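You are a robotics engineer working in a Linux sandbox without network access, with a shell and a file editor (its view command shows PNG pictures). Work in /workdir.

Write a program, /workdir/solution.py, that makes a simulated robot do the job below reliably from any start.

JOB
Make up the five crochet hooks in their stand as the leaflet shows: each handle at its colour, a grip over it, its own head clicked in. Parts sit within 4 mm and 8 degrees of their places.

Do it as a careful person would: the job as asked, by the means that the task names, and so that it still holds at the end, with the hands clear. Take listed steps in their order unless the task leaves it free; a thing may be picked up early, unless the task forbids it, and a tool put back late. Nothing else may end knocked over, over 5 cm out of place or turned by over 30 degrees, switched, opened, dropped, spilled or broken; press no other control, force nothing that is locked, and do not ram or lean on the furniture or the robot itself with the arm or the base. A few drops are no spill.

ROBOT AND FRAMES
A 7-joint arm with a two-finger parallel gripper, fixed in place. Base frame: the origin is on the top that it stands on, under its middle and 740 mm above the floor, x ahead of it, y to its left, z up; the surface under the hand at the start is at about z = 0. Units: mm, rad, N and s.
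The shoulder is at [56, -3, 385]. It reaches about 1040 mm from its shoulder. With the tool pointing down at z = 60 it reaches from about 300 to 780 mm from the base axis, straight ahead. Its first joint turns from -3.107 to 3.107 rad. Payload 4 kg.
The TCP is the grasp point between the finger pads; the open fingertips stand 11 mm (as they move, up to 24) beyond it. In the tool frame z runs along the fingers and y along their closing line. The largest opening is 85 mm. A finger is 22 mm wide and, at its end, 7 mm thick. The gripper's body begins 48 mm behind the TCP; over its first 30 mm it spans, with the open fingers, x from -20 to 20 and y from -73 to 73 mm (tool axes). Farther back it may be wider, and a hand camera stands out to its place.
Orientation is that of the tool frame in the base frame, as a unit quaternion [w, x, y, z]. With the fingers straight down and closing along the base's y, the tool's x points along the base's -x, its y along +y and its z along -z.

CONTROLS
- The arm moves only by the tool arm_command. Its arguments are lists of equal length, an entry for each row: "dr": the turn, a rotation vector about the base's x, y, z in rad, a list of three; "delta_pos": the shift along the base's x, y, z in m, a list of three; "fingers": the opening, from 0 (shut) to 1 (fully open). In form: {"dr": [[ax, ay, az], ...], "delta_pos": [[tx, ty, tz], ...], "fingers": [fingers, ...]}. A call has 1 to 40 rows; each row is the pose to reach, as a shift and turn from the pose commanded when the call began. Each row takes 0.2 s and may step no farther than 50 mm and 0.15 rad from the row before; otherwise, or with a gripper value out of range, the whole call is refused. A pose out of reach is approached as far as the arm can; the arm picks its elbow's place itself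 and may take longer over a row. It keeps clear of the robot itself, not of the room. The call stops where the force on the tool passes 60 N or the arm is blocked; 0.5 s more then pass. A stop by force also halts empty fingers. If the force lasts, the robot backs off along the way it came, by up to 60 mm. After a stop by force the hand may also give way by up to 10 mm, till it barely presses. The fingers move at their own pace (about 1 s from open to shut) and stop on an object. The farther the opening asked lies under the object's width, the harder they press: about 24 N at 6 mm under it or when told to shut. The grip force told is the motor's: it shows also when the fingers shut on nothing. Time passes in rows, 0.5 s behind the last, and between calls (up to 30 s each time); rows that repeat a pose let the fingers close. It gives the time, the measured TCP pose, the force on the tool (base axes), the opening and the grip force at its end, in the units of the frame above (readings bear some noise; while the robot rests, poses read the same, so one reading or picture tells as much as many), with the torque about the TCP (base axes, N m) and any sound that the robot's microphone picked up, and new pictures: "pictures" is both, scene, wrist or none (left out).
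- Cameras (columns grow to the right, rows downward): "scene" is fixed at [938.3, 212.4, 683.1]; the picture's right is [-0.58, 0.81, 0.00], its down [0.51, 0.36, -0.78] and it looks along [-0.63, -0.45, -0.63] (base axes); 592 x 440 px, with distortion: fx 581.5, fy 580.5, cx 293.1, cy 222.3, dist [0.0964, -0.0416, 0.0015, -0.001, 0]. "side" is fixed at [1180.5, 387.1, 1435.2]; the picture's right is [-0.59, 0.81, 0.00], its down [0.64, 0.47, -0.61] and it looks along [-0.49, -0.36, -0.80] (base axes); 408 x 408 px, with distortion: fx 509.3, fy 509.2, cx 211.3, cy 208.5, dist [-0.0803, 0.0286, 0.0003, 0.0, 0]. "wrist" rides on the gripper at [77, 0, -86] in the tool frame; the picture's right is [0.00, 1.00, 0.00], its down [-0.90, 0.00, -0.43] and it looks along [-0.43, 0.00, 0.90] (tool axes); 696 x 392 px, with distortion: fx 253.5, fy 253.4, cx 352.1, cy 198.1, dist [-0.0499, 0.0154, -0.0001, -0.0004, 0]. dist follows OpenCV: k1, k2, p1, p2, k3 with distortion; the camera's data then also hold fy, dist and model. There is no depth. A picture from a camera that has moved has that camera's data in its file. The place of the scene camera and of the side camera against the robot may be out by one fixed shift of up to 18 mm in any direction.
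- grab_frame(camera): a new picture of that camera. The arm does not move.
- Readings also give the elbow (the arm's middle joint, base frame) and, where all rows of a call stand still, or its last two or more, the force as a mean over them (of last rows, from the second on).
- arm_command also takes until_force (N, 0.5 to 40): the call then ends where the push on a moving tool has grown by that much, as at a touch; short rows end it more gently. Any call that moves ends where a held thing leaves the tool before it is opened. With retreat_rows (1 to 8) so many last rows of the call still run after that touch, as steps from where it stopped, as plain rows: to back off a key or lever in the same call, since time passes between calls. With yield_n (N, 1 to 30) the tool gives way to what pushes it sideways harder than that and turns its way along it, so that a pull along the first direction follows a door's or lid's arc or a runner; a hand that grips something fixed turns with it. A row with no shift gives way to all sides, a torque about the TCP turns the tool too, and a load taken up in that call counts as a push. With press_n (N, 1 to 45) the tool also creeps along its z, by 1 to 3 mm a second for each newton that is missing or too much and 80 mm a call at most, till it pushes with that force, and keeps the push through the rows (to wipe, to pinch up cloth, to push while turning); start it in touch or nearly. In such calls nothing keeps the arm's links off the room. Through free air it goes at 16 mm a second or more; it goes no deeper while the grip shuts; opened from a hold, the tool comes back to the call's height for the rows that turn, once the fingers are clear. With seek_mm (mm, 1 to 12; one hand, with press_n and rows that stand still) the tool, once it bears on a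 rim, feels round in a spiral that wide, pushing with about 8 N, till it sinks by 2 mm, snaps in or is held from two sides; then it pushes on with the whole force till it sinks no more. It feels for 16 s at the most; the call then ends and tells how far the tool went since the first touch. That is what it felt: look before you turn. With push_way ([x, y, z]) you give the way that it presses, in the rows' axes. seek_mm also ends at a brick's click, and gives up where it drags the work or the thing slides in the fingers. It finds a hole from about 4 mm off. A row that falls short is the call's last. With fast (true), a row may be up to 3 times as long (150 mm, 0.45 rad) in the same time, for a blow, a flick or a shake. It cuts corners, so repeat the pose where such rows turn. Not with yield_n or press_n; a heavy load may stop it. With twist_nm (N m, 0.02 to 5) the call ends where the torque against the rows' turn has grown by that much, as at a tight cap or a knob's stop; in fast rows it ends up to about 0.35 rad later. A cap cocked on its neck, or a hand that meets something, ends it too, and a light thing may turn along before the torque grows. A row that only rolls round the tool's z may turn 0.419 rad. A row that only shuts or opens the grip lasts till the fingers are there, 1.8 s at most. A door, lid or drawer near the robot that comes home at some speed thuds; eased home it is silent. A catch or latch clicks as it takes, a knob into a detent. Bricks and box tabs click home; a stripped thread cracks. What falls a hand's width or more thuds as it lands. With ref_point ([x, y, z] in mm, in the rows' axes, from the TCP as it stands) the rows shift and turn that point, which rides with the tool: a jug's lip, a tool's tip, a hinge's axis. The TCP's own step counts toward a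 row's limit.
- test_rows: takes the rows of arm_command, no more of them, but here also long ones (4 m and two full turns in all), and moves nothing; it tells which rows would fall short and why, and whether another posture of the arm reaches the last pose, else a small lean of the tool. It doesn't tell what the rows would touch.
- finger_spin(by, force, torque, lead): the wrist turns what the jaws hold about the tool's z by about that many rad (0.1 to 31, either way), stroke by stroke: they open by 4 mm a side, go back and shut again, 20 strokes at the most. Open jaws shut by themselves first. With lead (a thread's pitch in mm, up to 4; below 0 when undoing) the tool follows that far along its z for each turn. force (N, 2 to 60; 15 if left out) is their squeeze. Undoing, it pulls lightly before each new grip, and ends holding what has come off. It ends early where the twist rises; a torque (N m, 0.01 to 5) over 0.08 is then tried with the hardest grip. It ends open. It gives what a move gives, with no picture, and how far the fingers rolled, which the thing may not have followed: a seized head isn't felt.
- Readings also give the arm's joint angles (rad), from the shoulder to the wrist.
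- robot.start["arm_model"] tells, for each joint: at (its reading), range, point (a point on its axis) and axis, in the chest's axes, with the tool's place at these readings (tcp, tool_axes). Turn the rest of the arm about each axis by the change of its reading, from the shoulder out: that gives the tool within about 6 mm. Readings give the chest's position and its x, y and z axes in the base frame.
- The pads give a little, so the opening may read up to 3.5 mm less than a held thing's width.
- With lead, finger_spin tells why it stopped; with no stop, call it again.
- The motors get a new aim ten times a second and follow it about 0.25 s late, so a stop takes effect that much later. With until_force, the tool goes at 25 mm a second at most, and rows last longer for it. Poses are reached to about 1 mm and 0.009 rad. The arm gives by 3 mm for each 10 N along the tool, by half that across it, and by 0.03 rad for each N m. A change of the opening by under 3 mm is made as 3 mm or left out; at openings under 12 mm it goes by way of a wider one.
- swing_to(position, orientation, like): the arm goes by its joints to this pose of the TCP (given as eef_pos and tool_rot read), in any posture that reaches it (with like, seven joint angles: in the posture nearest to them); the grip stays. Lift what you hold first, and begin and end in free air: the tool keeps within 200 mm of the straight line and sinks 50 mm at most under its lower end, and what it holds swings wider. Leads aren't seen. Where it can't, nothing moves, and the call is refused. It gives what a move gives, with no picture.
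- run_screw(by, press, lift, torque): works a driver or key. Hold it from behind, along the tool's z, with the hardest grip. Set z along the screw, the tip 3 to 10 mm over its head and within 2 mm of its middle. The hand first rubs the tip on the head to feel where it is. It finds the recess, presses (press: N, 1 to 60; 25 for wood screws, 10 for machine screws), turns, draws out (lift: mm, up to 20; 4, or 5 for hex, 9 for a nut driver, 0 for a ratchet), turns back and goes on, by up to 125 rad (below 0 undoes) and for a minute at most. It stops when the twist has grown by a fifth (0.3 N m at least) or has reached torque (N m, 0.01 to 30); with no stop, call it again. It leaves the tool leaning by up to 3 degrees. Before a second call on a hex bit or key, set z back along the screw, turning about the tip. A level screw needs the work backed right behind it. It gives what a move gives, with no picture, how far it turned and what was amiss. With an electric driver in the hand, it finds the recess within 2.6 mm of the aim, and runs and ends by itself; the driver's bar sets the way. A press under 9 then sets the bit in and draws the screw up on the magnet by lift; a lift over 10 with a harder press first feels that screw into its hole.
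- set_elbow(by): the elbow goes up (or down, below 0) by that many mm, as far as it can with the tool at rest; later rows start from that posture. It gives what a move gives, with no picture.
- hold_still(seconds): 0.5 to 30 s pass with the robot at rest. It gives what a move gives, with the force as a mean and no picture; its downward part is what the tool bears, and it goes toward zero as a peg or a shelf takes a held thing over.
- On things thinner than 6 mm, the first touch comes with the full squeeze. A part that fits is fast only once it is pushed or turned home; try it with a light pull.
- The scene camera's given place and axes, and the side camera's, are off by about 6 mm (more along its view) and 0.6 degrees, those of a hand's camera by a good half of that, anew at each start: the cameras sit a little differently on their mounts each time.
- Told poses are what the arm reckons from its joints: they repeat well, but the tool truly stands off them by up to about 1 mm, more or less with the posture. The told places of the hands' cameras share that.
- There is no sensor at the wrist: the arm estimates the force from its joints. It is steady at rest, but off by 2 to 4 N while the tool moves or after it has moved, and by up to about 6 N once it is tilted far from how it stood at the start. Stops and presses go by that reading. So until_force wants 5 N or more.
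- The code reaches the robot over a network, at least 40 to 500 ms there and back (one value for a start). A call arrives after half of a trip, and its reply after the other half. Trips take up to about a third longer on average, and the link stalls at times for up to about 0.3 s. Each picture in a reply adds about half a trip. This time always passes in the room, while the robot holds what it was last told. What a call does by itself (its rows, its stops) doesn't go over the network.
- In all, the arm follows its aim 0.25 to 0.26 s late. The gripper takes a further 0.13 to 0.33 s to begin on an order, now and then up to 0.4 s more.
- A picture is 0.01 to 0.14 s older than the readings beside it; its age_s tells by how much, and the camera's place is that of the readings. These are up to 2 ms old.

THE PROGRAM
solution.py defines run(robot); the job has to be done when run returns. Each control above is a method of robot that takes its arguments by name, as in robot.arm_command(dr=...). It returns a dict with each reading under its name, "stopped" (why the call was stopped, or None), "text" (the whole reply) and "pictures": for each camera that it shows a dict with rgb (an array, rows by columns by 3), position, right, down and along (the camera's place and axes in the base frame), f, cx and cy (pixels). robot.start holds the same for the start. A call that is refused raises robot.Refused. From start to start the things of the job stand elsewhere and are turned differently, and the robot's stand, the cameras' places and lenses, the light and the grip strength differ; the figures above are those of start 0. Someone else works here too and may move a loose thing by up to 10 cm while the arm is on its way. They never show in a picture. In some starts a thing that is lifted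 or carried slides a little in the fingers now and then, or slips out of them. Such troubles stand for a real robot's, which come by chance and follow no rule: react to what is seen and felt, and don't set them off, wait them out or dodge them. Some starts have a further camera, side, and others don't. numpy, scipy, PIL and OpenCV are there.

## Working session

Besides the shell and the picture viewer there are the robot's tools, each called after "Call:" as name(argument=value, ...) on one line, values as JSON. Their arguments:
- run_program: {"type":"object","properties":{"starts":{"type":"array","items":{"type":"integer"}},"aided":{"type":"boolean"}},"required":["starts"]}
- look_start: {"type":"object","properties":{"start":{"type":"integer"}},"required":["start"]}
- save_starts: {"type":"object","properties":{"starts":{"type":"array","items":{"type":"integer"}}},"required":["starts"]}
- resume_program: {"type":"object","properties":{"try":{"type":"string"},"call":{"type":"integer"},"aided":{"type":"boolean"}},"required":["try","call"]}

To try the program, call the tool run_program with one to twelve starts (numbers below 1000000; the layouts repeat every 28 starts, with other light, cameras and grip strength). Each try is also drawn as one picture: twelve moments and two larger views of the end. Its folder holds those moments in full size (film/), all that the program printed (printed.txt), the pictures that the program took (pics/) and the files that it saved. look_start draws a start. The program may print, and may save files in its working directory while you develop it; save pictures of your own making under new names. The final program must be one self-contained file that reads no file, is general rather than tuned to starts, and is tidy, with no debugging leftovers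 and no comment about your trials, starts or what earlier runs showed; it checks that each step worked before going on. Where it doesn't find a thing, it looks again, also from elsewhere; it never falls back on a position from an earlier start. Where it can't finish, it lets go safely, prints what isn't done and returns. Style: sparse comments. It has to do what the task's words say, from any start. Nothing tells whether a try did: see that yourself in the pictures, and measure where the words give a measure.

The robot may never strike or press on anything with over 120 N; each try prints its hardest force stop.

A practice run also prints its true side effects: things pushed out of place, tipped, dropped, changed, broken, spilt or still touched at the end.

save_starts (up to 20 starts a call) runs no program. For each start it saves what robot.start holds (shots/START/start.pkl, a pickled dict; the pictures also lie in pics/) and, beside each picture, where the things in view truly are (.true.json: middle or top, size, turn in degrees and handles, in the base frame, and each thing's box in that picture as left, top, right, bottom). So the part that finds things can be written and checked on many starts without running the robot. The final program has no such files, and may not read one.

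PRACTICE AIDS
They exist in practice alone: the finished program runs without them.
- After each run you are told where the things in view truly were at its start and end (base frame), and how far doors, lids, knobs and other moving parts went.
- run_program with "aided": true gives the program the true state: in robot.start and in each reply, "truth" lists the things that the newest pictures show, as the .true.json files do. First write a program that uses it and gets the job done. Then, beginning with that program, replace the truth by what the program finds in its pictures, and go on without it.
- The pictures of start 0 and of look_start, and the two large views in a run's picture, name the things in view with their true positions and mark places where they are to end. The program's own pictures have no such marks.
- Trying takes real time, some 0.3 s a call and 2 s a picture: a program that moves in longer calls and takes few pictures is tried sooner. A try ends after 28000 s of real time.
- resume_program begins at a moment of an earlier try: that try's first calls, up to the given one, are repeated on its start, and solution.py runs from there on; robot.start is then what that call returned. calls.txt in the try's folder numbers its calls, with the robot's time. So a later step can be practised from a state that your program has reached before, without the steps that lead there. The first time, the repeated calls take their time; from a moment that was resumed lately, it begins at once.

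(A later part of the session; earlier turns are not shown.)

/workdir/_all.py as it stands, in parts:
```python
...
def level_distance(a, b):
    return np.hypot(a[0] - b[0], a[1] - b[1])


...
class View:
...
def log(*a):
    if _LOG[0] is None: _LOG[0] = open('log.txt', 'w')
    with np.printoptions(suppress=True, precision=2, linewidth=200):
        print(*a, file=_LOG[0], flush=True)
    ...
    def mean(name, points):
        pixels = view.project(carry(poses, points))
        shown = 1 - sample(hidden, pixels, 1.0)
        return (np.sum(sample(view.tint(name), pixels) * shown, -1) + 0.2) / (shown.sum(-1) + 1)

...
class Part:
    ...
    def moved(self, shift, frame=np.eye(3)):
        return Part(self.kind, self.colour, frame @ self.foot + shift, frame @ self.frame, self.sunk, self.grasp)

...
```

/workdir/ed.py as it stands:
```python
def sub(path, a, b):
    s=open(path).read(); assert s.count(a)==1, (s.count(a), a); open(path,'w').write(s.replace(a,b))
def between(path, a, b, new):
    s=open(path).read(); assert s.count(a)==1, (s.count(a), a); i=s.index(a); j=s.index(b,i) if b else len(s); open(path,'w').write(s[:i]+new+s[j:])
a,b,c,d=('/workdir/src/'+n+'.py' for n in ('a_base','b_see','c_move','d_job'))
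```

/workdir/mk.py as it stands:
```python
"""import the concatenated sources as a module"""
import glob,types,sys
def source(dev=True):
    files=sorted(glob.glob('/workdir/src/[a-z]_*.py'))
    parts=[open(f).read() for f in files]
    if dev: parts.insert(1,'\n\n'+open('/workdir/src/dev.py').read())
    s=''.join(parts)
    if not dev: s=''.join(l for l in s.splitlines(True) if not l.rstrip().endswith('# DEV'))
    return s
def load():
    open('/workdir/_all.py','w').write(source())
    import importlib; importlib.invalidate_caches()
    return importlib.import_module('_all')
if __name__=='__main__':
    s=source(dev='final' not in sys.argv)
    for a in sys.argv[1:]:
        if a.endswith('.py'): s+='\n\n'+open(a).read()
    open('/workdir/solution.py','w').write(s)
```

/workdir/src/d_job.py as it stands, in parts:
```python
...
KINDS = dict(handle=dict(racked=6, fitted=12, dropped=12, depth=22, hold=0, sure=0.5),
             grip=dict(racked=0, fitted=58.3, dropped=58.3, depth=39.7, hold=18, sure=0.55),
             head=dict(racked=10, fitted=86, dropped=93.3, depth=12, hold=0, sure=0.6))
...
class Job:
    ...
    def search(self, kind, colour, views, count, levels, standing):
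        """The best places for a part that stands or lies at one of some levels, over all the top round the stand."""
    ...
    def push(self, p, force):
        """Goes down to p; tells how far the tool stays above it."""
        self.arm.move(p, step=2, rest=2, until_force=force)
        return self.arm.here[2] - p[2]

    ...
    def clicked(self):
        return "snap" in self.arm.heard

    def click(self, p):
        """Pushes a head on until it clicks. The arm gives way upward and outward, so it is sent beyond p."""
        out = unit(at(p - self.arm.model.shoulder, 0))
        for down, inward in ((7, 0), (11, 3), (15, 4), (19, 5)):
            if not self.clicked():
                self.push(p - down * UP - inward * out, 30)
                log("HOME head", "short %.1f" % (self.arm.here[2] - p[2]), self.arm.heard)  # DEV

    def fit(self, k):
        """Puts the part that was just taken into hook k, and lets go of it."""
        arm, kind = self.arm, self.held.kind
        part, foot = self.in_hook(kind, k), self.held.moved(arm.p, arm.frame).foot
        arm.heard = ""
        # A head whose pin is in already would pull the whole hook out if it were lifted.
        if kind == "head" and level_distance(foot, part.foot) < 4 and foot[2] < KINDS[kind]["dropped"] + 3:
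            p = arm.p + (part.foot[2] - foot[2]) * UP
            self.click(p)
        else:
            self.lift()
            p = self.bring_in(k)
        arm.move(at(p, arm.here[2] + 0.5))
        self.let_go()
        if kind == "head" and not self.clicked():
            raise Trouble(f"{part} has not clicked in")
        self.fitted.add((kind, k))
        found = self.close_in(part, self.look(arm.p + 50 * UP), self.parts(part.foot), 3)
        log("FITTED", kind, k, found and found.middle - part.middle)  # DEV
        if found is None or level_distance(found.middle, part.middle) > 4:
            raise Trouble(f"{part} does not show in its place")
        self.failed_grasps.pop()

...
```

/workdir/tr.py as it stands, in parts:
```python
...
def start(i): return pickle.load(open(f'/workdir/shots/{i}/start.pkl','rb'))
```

```bash
cd /workdir && cat > xp_base.py <<'EOF'
import numpy as np
np.set_printoptions(precision=1, suppress=True, linewidth=220)
UP=np.array([0,0,1.0])
class X:
    def __init__(s,robot,colour='green'):
        s.robot=robot; s.r=robot.start; s.p0=np.array(s.r['eef_pos']); s.c=np.zeros(3); s.colour=colour
        o=s.p0-(56,-3,0); o[2]=0; s.out=o/np.linalg.norm(o); s.tan=np.cross(UP,s.out); s.B=np.array([s.out,s.tan,UP]); s.f=0
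        s.hole=None; s.say('start')
    def say(s,tag):
        r=s.r; T={t['name']:t for t in r.get('truth') or []}
        h,a=T.get(s.colour+' hook head'),T.get(s.colour+' hook handle')
        if s.hole is None and a: s.hole=np.array(a['centre'])*(1,1,0)
        f=lambda t: t and (s.B@(np.array(t['centre'])-s.hole),t['tilt'])
        print(tag,'t',r['t'],'cmd',s.c,'at',s.B@(np.array(r['eef_pos'])-s.p0),'F',s.B@r['force'],'gap',r['finger_gap'],r.get('heard') or '',(r.get('stopped') or '')[:60],'head',f(h),'handle',f(a))
    def go(s,c,step=2,rest=2,**o):
        c=np.array(c,float); d=(c-s.c)@s.B; n=int(np.linalg.norm(d)/step)+1
        sh=np.minimum(np.arange(1,n+rest+1)/n,1)[:,None]
        s.r=s.robot.arm_command(dr=(0*sh*d).tolist(),delta_pos=(sh*d/1000).tolist(),fingers=[s.f]*len(sh),pictures='wrist',**o)
        s.c=c; s.say('go')
        return 'snap' in str(s.r.get('heard'))
EOF
cat xp_base.py > solution.py; cat >> solution.py <<'EOF'
def run(robot):
    x=X(robot)
    print(robot.start['tool_rot'],robot.start['joint angles'],robot.start['eef_pos'])
    x.go((0,0,0))
    for down,inward in ((7,0),(11,3),(15,4),(19,5),(23,7),(27,9),(31,11)):
        if x.go((-inward,0,-8-down),until_force=30): break
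EOF
```

```text
(no output)
```

Call:
resume_program(try="047_start258", call=345, aided=true)

```text
start 258: the program ran to its end; ended at 698 s after 7 calls; force stops 0; side effects: hk head green is still touched; picture: runs/048_start258/film.png
truly, at the start (base frame, mm): hook stand middle [737.0, 250.0, 17.0], turned -127.0 degrees; green hook handle middle [602.0, 398.0, 49.0], turned -132.0 degrees; rubber grip middle [824.0, 500.0, 20.0], turned 155.0 degrees; red hook handle middle [535.0, 324.0, 49.0], turned -132.0 degrees; rubber grip middle [922.0, 285.0, 20.0], turned 57.0 degrees; blue hook handle middle [669.0, 472.0, 49.0], turned -132.0 degrees; rubber grip middle [565.0, 125.0, 20.0], turned 0.0 degrees; purple hook handle middle [568.0, 361.0, 49.0], turned -132.0 degrees; rubber grip middle [650.0, 76.0, 20.0], turned -170.0 degrees; yellow hook handle middle [636.0, 435.0, 49.0], turned -132.0 degrees; rubber grip middle [570.0, 50.0, 20.0], turned -109.0 degrees; green hook head middle [506.0, 194.0, 44.0], turned -135.0 degrees; red hook head middle [612.0, 300.0, 44.0], turned -135.0 degrees; blue hook head middle [470.0, 159.0, 44.0], turned -135.0 degrees; purple hook head middle [576.0, 265.0, 44.0], turned -135.0 degrees; yellow hook head middle [541.0, 230.0, 44.0], turned -135.0 degrees
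truly, at the end (base frame, mm): hook stand middle [737.0, 250.0, 17.0], turned -127.0 degrees; green hook handle middle [800.0, 333.0, 55.0], turned -139.0 degrees; rubber grip middle [801.0, 334.0, 77.0], turned 78.0 degrees; red hook handle middle [768.0, 291.0, 55.0], turned -170.0 degrees; rubber grip middle [768.0, 291.0, 78.0], turned -9.0 degrees; blue hook handle middle [737.0, 250.0, 55.0], turned -125.0 degrees; rubber grip middle [706.0, 208.0, 78.0], turned 36.0 degrees; purple hook handle middle [706.0, 208.0, 55.0], turned -133.0 degrees; rubber grip middle [675.0, 166.0, 78.0], turned -166.0 degrees; yellow hook handle middle [675.0, 166.0, 55.0], turned -139.0 degrees; rubber grip middle [738.0, 250.0, 78.0], turned -124.0 degrees; green hook head middle [801.0, 334.0, 120.0], turned 120.0 degrees; red hook head middle [768.0, 291.0, 120.0], turned 15.0 degrees; blue hook head middle [737.0, 250.0, 120.0], turned 90.0 degrees; purple hook head middle [706.0, 207.0, 120.0], turned -135.0 degrees; yellow hook head middle [675.0, 166.0, 120.0], turned -135.0 degrees
start t 686.1 cmd [0. 0. 0.] at [0. 0. 0.] F [ 1.2 -1.3  0.7] gap 16.0   head (array([  0.9,  -0.4, 129. ]), 0) handle (array([ 0.,  0., 55.]), 1)
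[-0.093, 0.877, 0.431, 0.189] [0.326, 1.248, -0.007, 0.653, -0.286, 0.902, 0.726] [796.2, 327.2, 135.0]
go t 687.3 cmd [0. 0. 0.] at [-0.1  0.  -0.2] F [ 1.3 -1.3  1. ] gap 16.0   head (array([  0.9,  -0.4, 129. ]), 0) handle (array([ 0.,  0., 55.]), 1)
go t 689.9 cmd [  0.   0. -15.] at [ 3.   0.9 -4.5] F [ 0.   0.  10.5] gap 16.0   head (array([  4.5,   0.2, 125. ]), 1) handle (array([ 2.2,  0.1, 55. ]), 4)
go t 691.5 cmd [ -3.   0. -19.] at [ 1.9  0.9 -4.9] F [ 1.1  0.4 14. ] gap 16.0   head (array([  2.6,   1. , 124. ]), 2) handle (array([ 1.3,  0.5, 55. ]), 3)
go t 693.1 cmd [ -4.   0. -23.] at [ 2.2  0.7 -5.2] F [ 0.8  0.8 17.3] gap 16.0   head (array([  3.6,   0.6, 124. ]), 2) handle (array([ 1.3,  0.5, 55. ]), 4)
go t 694.7 cmd [ -5.   0. -27.] at [ 2.4  0.7 -5.4] F [ 0.2  0.9 20.5] gap 16.0   head (array([  3.6,   0.6, 124. ]), 2) handle (array([ 2.2,  0.1, 55. ]), 4)
go t 696.4 cmd [ -7.   0. -31.] at [ 2.1  1.3 -5.6] F [ 0.2  1.  22.7] gap 16.0   head (array([  3.6,   0.6, 124. ]), 2) handle (array([ 1.3,  0.5, 55. ]), 4)
go t 698.0 cmd [ -9.   0. -35.] at [ -0.4   0.7 -11.9] F [-0.8 -0.3 19.9] gap 16.0 snap  head (array([  1.3,   0.5, 120. ]), 1) handle (array([ 0.,  0., 55.]), 2)
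```

```bash
cd /workdir && cat xp_base.py > solution.py; cat >> solution.py <<'EOF'
def run(robot):
    x=X(robot)
    for down in (7,11,15,19,23):
        if x.go((-0.36*(down+3.5),0,-8-down),until_force=30): break
EOF
```

```text
(no output)
```

Call:
resume_program(try="047_start258", call=345, aided=true)

```text
start 258: the program ran to its end; ended at 692 s after 3 calls; force stops 0; side effects: hk head green is still touched; picture: runs/049_start258/film.png
truly, at the start (base frame, mm): hook stand middle [737.0, 250.0, 17.0], turned -127.0 degrees; green hook handle middle [602.0, 398.0, 49.0], turned -132.0 degrees; rubber grip middle [824.0, 500.0, 20.0], turned 155.0 degrees; red hook handle middle [535.0, 324.0, 49.0], turned -132.0 degrees; rubber grip middle [922.0, 285.0, 20.0], turned 57.0 degrees; blue hook handle middle [669.0, 472.0, 49.0], turned -132.0 degrees; rubber grip middle [565.0, 125.0, 20.0], turned 0.0 degrees; purple hook handle middle [568.0, 361.0, 49.0], turned -132.0 degrees; rubber grip middle [650.0, 76.0, 20.0], turned -170.0 degrees; yellow hook handle middle [636.0, 435.0, 49.0], turned -132.0 degrees; rubber grip middle [570.0, 50.0, 20.0], turned -109.0 degrees; green hook head middle [506.0, 194.0, 44.0], turned -135.0 degrees; red hook head middle [612.0, 300.0, 44.0], turned -135.0 degrees; blue hook head middle [470.0, 159.0, 44.0], turned -135.0 degrees; purple hook head middle [576.0, 265.0, 44.0], turned -135.0 degrees; yellow hook head middle [541.0, 230.0, 44.0], turned -135.0 degrees
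truly, at the end (base frame, mm): hook stand middle [737.0, 250.0, 17.0], turned -127.0 degrees; green hook handle middle [800.0, 333.0, 55.0], turned -140.0 degrees; rubber grip middle [800.0, 333.0, 77.0], turned 78.0 degrees; red hook handle middle [768.0, 291.0, 55.0], turned -170.0 degrees; rubber grip middle [768.0, 291.0, 78.0], turned -9.0 degrees; blue hook handle middle [737.0, 250.0, 55.0], turned -125.0 degrees; rubber grip middle [706.0, 208.0, 78.0], turned 36.0 degrees; purple hook handle middle [706.0, 208.0, 55.0], turned -133.0 degrees; rubber grip middle [675.0, 166.0, 78.0], turned -166.0 degrees; yellow hook handle middle [675.0, 166.0, 55.0], turned -139.0 degrees; rubber grip middle [738.0, 250.0, 78.0], turned -124.0 degrees; green hook head middle [799.0, 333.0, 120.0], turned 120.0 degrees; red hook head middle [768.0, 291.0, 120.0], turned 15.0 degrees; blue hook head middle [737.0, 250.0, 120.0], turned 90.0 degrees; purple hook head middle [706.0, 207.0, 120.0], turned -135.0 degrees; yellow hook head middle [675.0, 166.0, 120.0], turned -135.0 degrees
start t 686.1 cmd [0. 0. 0.] at [0. 0. 0.] F [ 1.2 -1.3  0.7] gap 16.0   head (array([  0.9,  -0.4, 129. ]), 0) handle (array([ 0.,  0., 55.]), 1)
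go t 688.6 cmd [ -3.8   0.  -15. ] at [-0.3  0.6 -4.9] F [ 1.7 -0.9 10.5] gap 16.0   head (array([  0.,   0., 124.]), 1) handle (array([ 0.4,  0.9, 55. ]), 1)
go t 690.3 cmd [ -5.2   0.  -19. ] at [-0.2  0.6 -5.7] F [ 1.1 -0.3 13.9] gap 16.0   head (array([  0.9,  -0.4, 124. ]), 2) handle (array([ 1.3,  0.5, 55. ]), 1)
go t 691.9 cmd [ -6.7   0.  -23. ] at [-1.9  0.7 -9.3] F [ 1.4  0.6 14.2] gap 16.0 snap  head (array([ -0.9,   0.4, 120. ]), 1) handle (array([ 0.,  0., 55.]), 0)
```

```bash
cd /workdir && cat > t35.py <<'EOF'
import glob,re,numpy as np
rows=[]
for r in sorted(glob.glob('/workdir/runs/0*')):
    try: L=open(r+'/log.txt').readlines()
    except: continue
    if int(r.split('/')[-1][:3])<22: continue
    first=True
    for n,l in enumerate(L):
        if l.startswith('GRASP'): first=True; t=float(re.search(r'tilt (\S+)',l)[1])
        if l.startswith('HOME head') and first:
            first=False
            m=re.search(r'move \[([^\]]*)\].*-> \[([^\]]*)\].* F \[([^\]]*)\]',L[n-1])
            a,b,F=(np.array(x.replace(',',' ').split(),float) for x in m.groups())
            o=a[:2]-(56,-3); rad=o/np.hypot(*o); d=b-a
            rows.append((np.hypot(*a[:2]),t,d[:2]@rad,d[:2]@(-rad[1],rad[0]),d[2],F[2],F[:2]@rad,'snap' in l))
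R=np.array(rows)
for lo in range(350,900,50):
    s=R[(R[:,0]>=lo)&(R[:,0]<lo+50)]
    if len(s): print(lo,len(s),'slope %.2f sd %.2f'%(np.median(s[:,2]/s[:,4]),np.std(s[:,2]/s[:,4])),'dz %.1f F %.1f Frad %.1f mm/N %.2f snap %.2f'%(s[:,4].mean(),s[:,5].mean(),s[:,6].mean(),np.mean(s[:,4]/s[:,5]),s[:,7].mean()))
for lo,hi in ((-70,-30),(-30,-10),(-10,10),(10,30),(30,70)):
    s=R[(R[:,1]>=lo)&(R[:,1]<hi)]
    if len(s): print('tilt',lo,len(s),'slope %.2f sd %.2f'%(np.median(s[:,2]/s[:,4]),np.std(s[:,2]/s[:,4])),'tang %.2f'%np.std(s[:,3]/s[:,4]))
EOF
python3 t35.py
```

```text
350 2 slope 0.16 sd 0.02 dz 6.5 F 16.8 Frad 0.8 mm/N 0.39 snap 1.00
400 51 slope 0.24 sd 0.04 dz 6.5 F 14.4 Frad -0.4 mm/N 0.45 snap 1.00
450 76 slope 0.25 sd 0.04 dz 6.5 F 13.7 Frad -0.5 mm/N 0.48 snap 1.00
500 86 slope 0.26 sd 0.05 dz 6.6 F 13.0 Frad -0.3 mm/N 0.51 snap 0.99
550 80 slope 0.27 sd 0.05 dz 6.7 F 12.1 Frad -0.4 mm/N 0.56 snap 0.97
600 56 slope 0.27 sd 0.05 dz 6.8 F 11.5 Frad -0.2 mm/N 0.60 snap 0.95
650 28 slope 0.31 sd 0.04 dz 8.0 F 12.3 Frad -0.2 mm/N 0.65 snap 0.64
700 16 slope 0.30 sd 0.03 dz 10.5 F 13.6 Frad -0.4 mm/N 0.78 snap 0.00
750 16 slope 0.31 sd 0.03 dz 10.6 F 12.6 Frad -0.7 mm/N 0.85 snap 0.00
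800 17 slope 0.31 sd 0.02 dz 11.0 F 11.7 Frad -0.5 mm/N 0.97 snap 0.06
850 6 slope 0.29 sd 0.03 dz 11.5 F 12.6 Frad -0.6 mm/N 0.93 snap 0.00
tilt -70 18 slope 0.20 sd 0.04 tang 0.07
tilt -30 274 slope 0.25 sd 0.05 tang 0.04
tilt -10 120 slope 0.30 sd 0.04 tang 0.03
tilt 10 19 slope 0.31 sd 0.03 tang 0.03
tilt 30 3 slope 0.24 sd 0.06 tang 0.02
```

```bash
cd /workdir && python3 - <<'EOF'
from ed import *
sub(d,'''        for down, inward in ((7, 0), (11, 3), (15, 4), (19, 5)):
            if not self.clicked():
''','''        for down, inward in ((7, 3), (12, 5), (17, 7), (21, 11), (25, 7)):
            if not self.clicked() and self.arm.reply["force"][2] < 28:
''')
sub(d,'''        if kind == "head" and level_distance(foot, part.foot) < 4 and foot[2] < KINDS[kind]["dropped"] + 3:
''','''        if kind == "head" and np.linalg.norm(foot - part.foot) < 20:
''')
EOF
cat > exp7.py <<'EOF'
# own fault: the first push on a far head is too weak, so that it has to be clicked in from above
_weak = set()
_click = Job.click
def _click2(self, p):
    key = self.held.colour
    if key not in _weak and np.hypot(*p[:2]) > 730:
        _weak.add(key)
        self.push(p - (7 if len(_weak) % 2 else -2) * UP, 30)
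        return
    log('CLICK at', p, 'held foot', self.held.moved(self.arm.p, self.arm.frame).foot)
    _click(self, p)
Job.click = _click2
EOF
python3 lint.py; python3 mk.py exp7.py
```

```text
unused def run
undefined set() 1716 lines
```

Call:
run_program(starts=[258,148], aided=true)

```text
start 258: the program ran to its end; ended at 958 s after 449 calls; force stops 0; side effects: none; picture: runs/050_start258/film.png
truly, at the start (base frame, mm): hook stand middle [737.0, 250.0, 17.0], turned -127.0 degrees; green hook handle middle [602.0, 398.0, 49.0], turned -132.0 degrees; rubber grip middle [824.0, 500.0, 20.0], turned 155.0 degrees; red hook handle middle [535.0, 324.0, 49.0], turned -132.0 degrees; rubber grip middle [922.0, 285.0, 20.0], turned 57.0 degrees; blue hook handle middle [669.0, 472.0, 49.0], turned -132.0 degrees; rubber grip middle [565.0, 125.0, 20.0], turned 0.0 degrees; purple hook handle middle [568.0, 361.0, 49.0], turned -132.0 degrees; rubber grip middle [650.0, 76.0, 20.0], turned -170.0 degrees; yellow hook handle middle [636.0, 435.0, 49.0], turned -132.0 degrees; rubber grip middle [570.0, 50.0, 20.0], turned -109.0 degrees; green hook head middle [506.0, 194.0, 44.0], turned -135.0 degrees; red hook head middle [612.0, 300.0, 44.0], turned -135.0 degrees; blue hook head middle [470.0, 159.0, 44.0], turned -135.0 degrees; purple hook head middle [576.0, 265.0, 44.0], turned -135.0 degrees; yellow hook head middle [541.0, 230.0, 44.0], turned -135.0 degrees
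truly, at the end (base frame, mm): hook stand middle [737.0, 250.0, 17.0], turned -127.0 degrees; green hook handle middle [799.0, 333.0, 55.0], turned -139.0 degrees; rubber grip middle [799.0, 333.0, 78.0], turned 79.0 degrees; red hook handle middle [768.0, 292.0, 55.0], turned -161.0 degrees; rubber grip middle [769.0, 292.0, 78.0], turned -10.0 degrees; blue hook handle middle [738.0, 250.0, 55.0], turned -125.0 degrees; rubber grip middle [706.0, 208.0, 78.0], turned 29.0 degrees; purple hook handle middle [706.0, 208.0, 55.0], turned -132.0 degrees; rubber grip middle [676.0, 166.0, 78.0], turned -162.0 degrees; yellow hook handle middle [676.0, 166.0, 55.0], turned -139.0 degrees; rubber grip middle [738.0, 250.0, 78.0], turned -124.0 degrees; green hook head middle [799.0, 333.0, 120.0], turned 75.0 degrees; red hook head middle [768.0, 292.0, 120.0], turned -135.0 degrees; blue hook head middle [738.0, 250.0, 120.0], turned 75.0 degrees; purple hook head middle [706.0, 208.0, 120.0], turned -135.0 degrees; yellow hook head middle [676.0, 166.0, 120.0], turned -104.0 degrees
Looking round again: the purple head has not clicked in.
Looking round again: the blue head has not clicked in.
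Looking round again: the red head has not clicked in.
Looking round again: the green head has not clicked in.

start 148: the program ran to its end; ended at 921 s after 432 calls; force stops 0; side effects: none; picture: runs/050_start148/film.png
truly, at the start (base frame, mm): hook stand middle [667.0, -312.0, 17.0], turned -5.0 degrees; green hook handle middle [735.0, -97.0, 49.0], turned -178.0 degrees; rubber grip middle [962.0, -346.0, 20.0], turned -95.0 degrees; red hook handle middle [635.0, -100.0, 49.0], turned -178.0 degrees; rubber grip middle [909.0, -240.0, 20.0], turned 38.0 degrees; blue hook handle middle [835.0, -94.0, 49.0], turned -178.0 degrees; rubber grip middle [403.0, -262.0, 20.0], turned 169.0 degrees; purple hook handle middle [685.0, -98.0, 49.0], turned -178.0 degrees; rubber grip middle [388.0, -416.0, 20.0], turned -162.0 degrees; yellow hook handle middle [785.0, -96.0, 49.0], turned -178.0 degrees; rubber grip middle [461.0, -278.0, 20.0], turned -149.0 degrees; green hook head middle [450.0, -185.0, 44.0], turned -176.0 degrees; red hook head middle [600.0, -173.0, 44.0], turned -176.0 degrees; blue hook head middle [400.0, -188.0, 44.0], turned -176.0 degrees; purple hook head middle [550.0, -177.0, 44.0], turned -176.0 degrees; yellow hook head middle [500.0, -181.0, 44.0], turned -176.0 degrees
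truly, at the end (base frame, mm): hook stand middle [667.0, -312.0, 17.0], turned -5.0 degrees; green hook handle middle [564.0, -304.0, 55.0], turned -179.0 degrees; rubber grip middle [719.0, -316.0, 78.0], turned -166.0 degrees; red hook handle middle [615.0, -308.0, 55.0], turned -179.0 degrees; rubber grip middle [770.0, -321.0, 78.0], turned -12.0 degrees; blue hook handle middle [667.0, -312.0, 55.0], turned -178.0 degrees; rubber grip middle [666.0, -312.0, 78.0], turned -123.0 degrees; purple hook handle middle [720.0, -316.0, 55.0], turned 174.0 degrees; rubber grip middle [615.0, -307.0, 78.0], turned -162.0 degrees; yellow hook handle middle [770.0, -321.0, 55.0], turned 166.0 degrees; rubber grip middle [564.0, -304.0, 78.0], turned -148.0 degrees; green hook head middle [564.0, -304.0, 120.0], turned -176.0 degrees; red hook head middle [615.0, -308.0, 120.0], turned -176.0 degrees; blue hook head middle [667.0, -312.0, 120.0], turned -108.0 degrees; purple hook head middle [720.0, -316.0, 120.0], turned -56.0 degrees; yellow hook head middle [771.0, -321.0, 120.0], turned 27.0 degrees
Looking round again: the purple head has not clicked in.
Looking round again: the blue head has not clicked in.
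Looking round again: the yellow head has not clicked in.
```

```bash
cd /workdir && for s in 258 148; do echo == $s; grep -A6 "^CLICK" runs/050_start$s/log.txt | grep -v "^--" | sed 's/  *q \[.*//; s/{.until_force.: 30}//' | grep -B1 -e "^HOME" -e "^CLICK" | grep -e CLICK -e " F \[" | grep -v "gap 1[0-9].[0-9]$XX.*closed" | cut -c1-150; grep "handle top at" runs/050_start$s/log.txt | tr '\n' ' ' | sed 's/handle top at//g'; echo; done
```

```text
== 258
CLICK at [707.56 206.85 123.95] held foot [707.56 206.85  93.28]
   . 562.6 move [704.7 205.9 117. ]  -> [708.1, 207.0, 126.7]  F [1.1, 0.1, 10.3] gap 15.7 {'heard': 'snap'}
   . 567.0 move [707.6 206.8 197.2]  -> [707.3, 207.0, 197.2]  F [2.7, -0.5, -1.9] gap 26.9
CLICK at [676.61 166.7  123.95] held foot [676.57 166.69  94.  ]
   . 598.4 move [673.7 165.9 117. ]  -> [676.1, 166.5, 124.1]  F [-0.3, 0.2, 7.6] gap 16.0 {'heard': 'snap'}
   . 603.0 move [676.6 166.7 194.6]  -> [676.5, 166.7, 194.8]  F [1.5, -1.2, -1.1] gap 26.9
CLICK at [736.45 249.71 124.77] held foot [738.12 250.68  93.31]
   . 708.8 move [733.6 248.7 117.8]  -> [737.5, 250.6, 130.6]  F [0.6, -0.3, 12.5] gap 15.7
   . 710.4 move [731.8 248.  112.8]  -> [736.0, 249.7, 126.6]  F [0.6, -0.7, 14.2] gap 15.7 {'heard': 'snap'}
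   . 712.3 move [736.5 249.7 127.1]  -> [736.5, 249.7, 126.8]  F [1.2, 0.2, -0.1] gap 26.9
CLICK at [763.35 285.1  125.96] held foot [766.82 289.62  93.27]
   . 810.0 move [760.6 284.  119. ]  -> [764.9, 285.7, 131.9]  F [1.7, -0.6, 10.6] gap 15.7
   . 811.6 move [758.7 283.2 114. ]  -> [763.2, 284.7, 127.9]  F [0.9, 0.2, 12.8] gap 15.7 {'heard': 'snap'}
   . 813.5 move [763.3 285.1 128.4]  -> [762.9, 285.4, 128.3]  F [0.3, -0.1, -1.3] gap 26.9
CLICK at [795.14 328.19 126.11] held foot [799.71 334.15  93.31]
   . 924.4 move [792.4 327.  119.1]  -> [796.2, 328.1, 132.2]  F [1.0, -2.5, 12.8] gap 16.0
   . 926.0 move [790.6 326.1 114.1]  -> [795.1, 328.0, 127.6]  F [0.8, -1.4, 12.1] gap 16.0 {'heard': 'snap'}
 [ 0.08 -0.15 39.7 ]  [ 0.01  0.26 39.69]  [-0.58  0.05 39.69]  [-0.32  0.01 39.69]  [ 1.83 -0.51 39.7 ]  [ 0.46  0.19 12.  ]  [ 0.26  0.13 12.  ]  [-0.2   0.06 12.  ]  [ 0.28 -0.19 12.  ]  [ 0.52 -0.11 12.  ] 
== 148
CLICK at [ 614.33 -307.31  123.95] held foot [ 614.32 -307.32   94.  ]
   . 511.0 move [ 611.7 -305.9  117. ]  -> [613.9, -307.1, 123.5]  F [-0.7, 0.6, 10.2] gap 16.0 {'heard': 'snap'}
   . 515.6 move [ 614.3 -307.3  194. ]  -> [614.3, -306.9, 193.7]  F [-0.3, -0.4, -0.5] gap 26.8
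CLICK at [ 564.46 -303.    123.01] held foot [ 562.57 -303.25   94.  ]
   . 551.2 move [ 561.9 -301.5  116. ]  -> [563.5, -302.9, 123.7]  F [0.2, -0.1, 12.1] gap 16.0 {'heard': 'snap'}
   . 556.4 move [ 564.5 -303.   194.2]  -> [564.5, -303.3, 194.4]  F [0.3, -1.3, 0.3] gap 27.6
CLICK at [ 717.39 -313.78  125.51] held foot [ 718.85 -317.32   93.29]
   . 656.7 move [ 714.7 -312.5  118.5]  -> [717.8, -314.2, 129.1]  F [-0.6, 0.4, 11.5] gap 16.0 {'heard': 'snap'}
   . 662.1 move [ 717.4 -313.8  199.6]  -> [717.7, -313.8, 199.4]  F [0.5, 0.1, -0.5] gap 26.8
CLICK at [ 665.12 -311.86  123.95] held foot [ 665.12 -311.86   93.32]
   . 769.6 move [ 662.5 -310.5  117. ]  -> [666.6, -312.4, 128.6]  F [-0.4, -1.0, 13.6] gap 16.0
   . 771.2 move [ 660.7 -309.6  112. ]  -> [664.6, -311.4, 124.9]  F [-0.3, -0.6, 16.3] gap 16.0 {'heard': 'snap'}
   . 773.2 move [ 665.1 -311.9  125.4]  -> [665.0, -311.5, 125.1]  F [0.1, -1.4, 0.4] gap 26.4
CLICK at [ 765.12 -320.01  125.96] held foot [ 770.77 -320.75   93.3 ]
   . 887.7 move [ 762.4 -318.8  119. ]  -> [766.6, -320.5, 132.0]  F [-0.3, -0.2, 10.8] gap 16.0
   . 889.3 move [ 760.6 -317.9  114. ]  -> [765.3, -320.0, 127.8]  F [-0.3, -0.4, 12.2] gap 16.0 {'heard': 'snap'}
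 [-0.39 -0.12 39.69]  [-0.38  0.44 39.7 ]  [-0.31 -0.2  39.69]  [-0.17  0.18 39.69]  [ 0.6  -0.48 39.69]  [-0.29  0.1  12.  ]  [-0.5  -0.13 12.  ]  [ 0.73 -0.26 12.  ]  [-0.19  0.04 12.  ]  [-0.46 -0.13 12.  ] 
```

```bash
cd /workdir && python3 lint.py && python3 mk.py final && grep -n "DEV\|[ (]log(\|pickle\|open(\|_click" solution.py; cp solution.py sol_051.py; rm -rf src_bak_051; cp -r src src_bak_051; diff sol_046.py solution.py
```

```text
unused def run
undefined set() 1716 lines
1503,1504c1503,1504
<         for down, inward in ((7, 0), (11, 3), (15, 4), (19, 5)):
<             if not self.clicked():
---
>         for down, inward in ((7, 3), (12, 5), (17, 7), (21, 11), (25, 7)):
>             if not self.clicked() and self.arm.reply["force"][2] < 28:
1513c1513
<         if kind == "head" and level_distance(foot, part.foot) < 4 and foot[2] < KINDS[kind]["dropped"] + 3:
---
>         if kind == "head" and np.linalg.norm(foot - part.foot) < 20:
```

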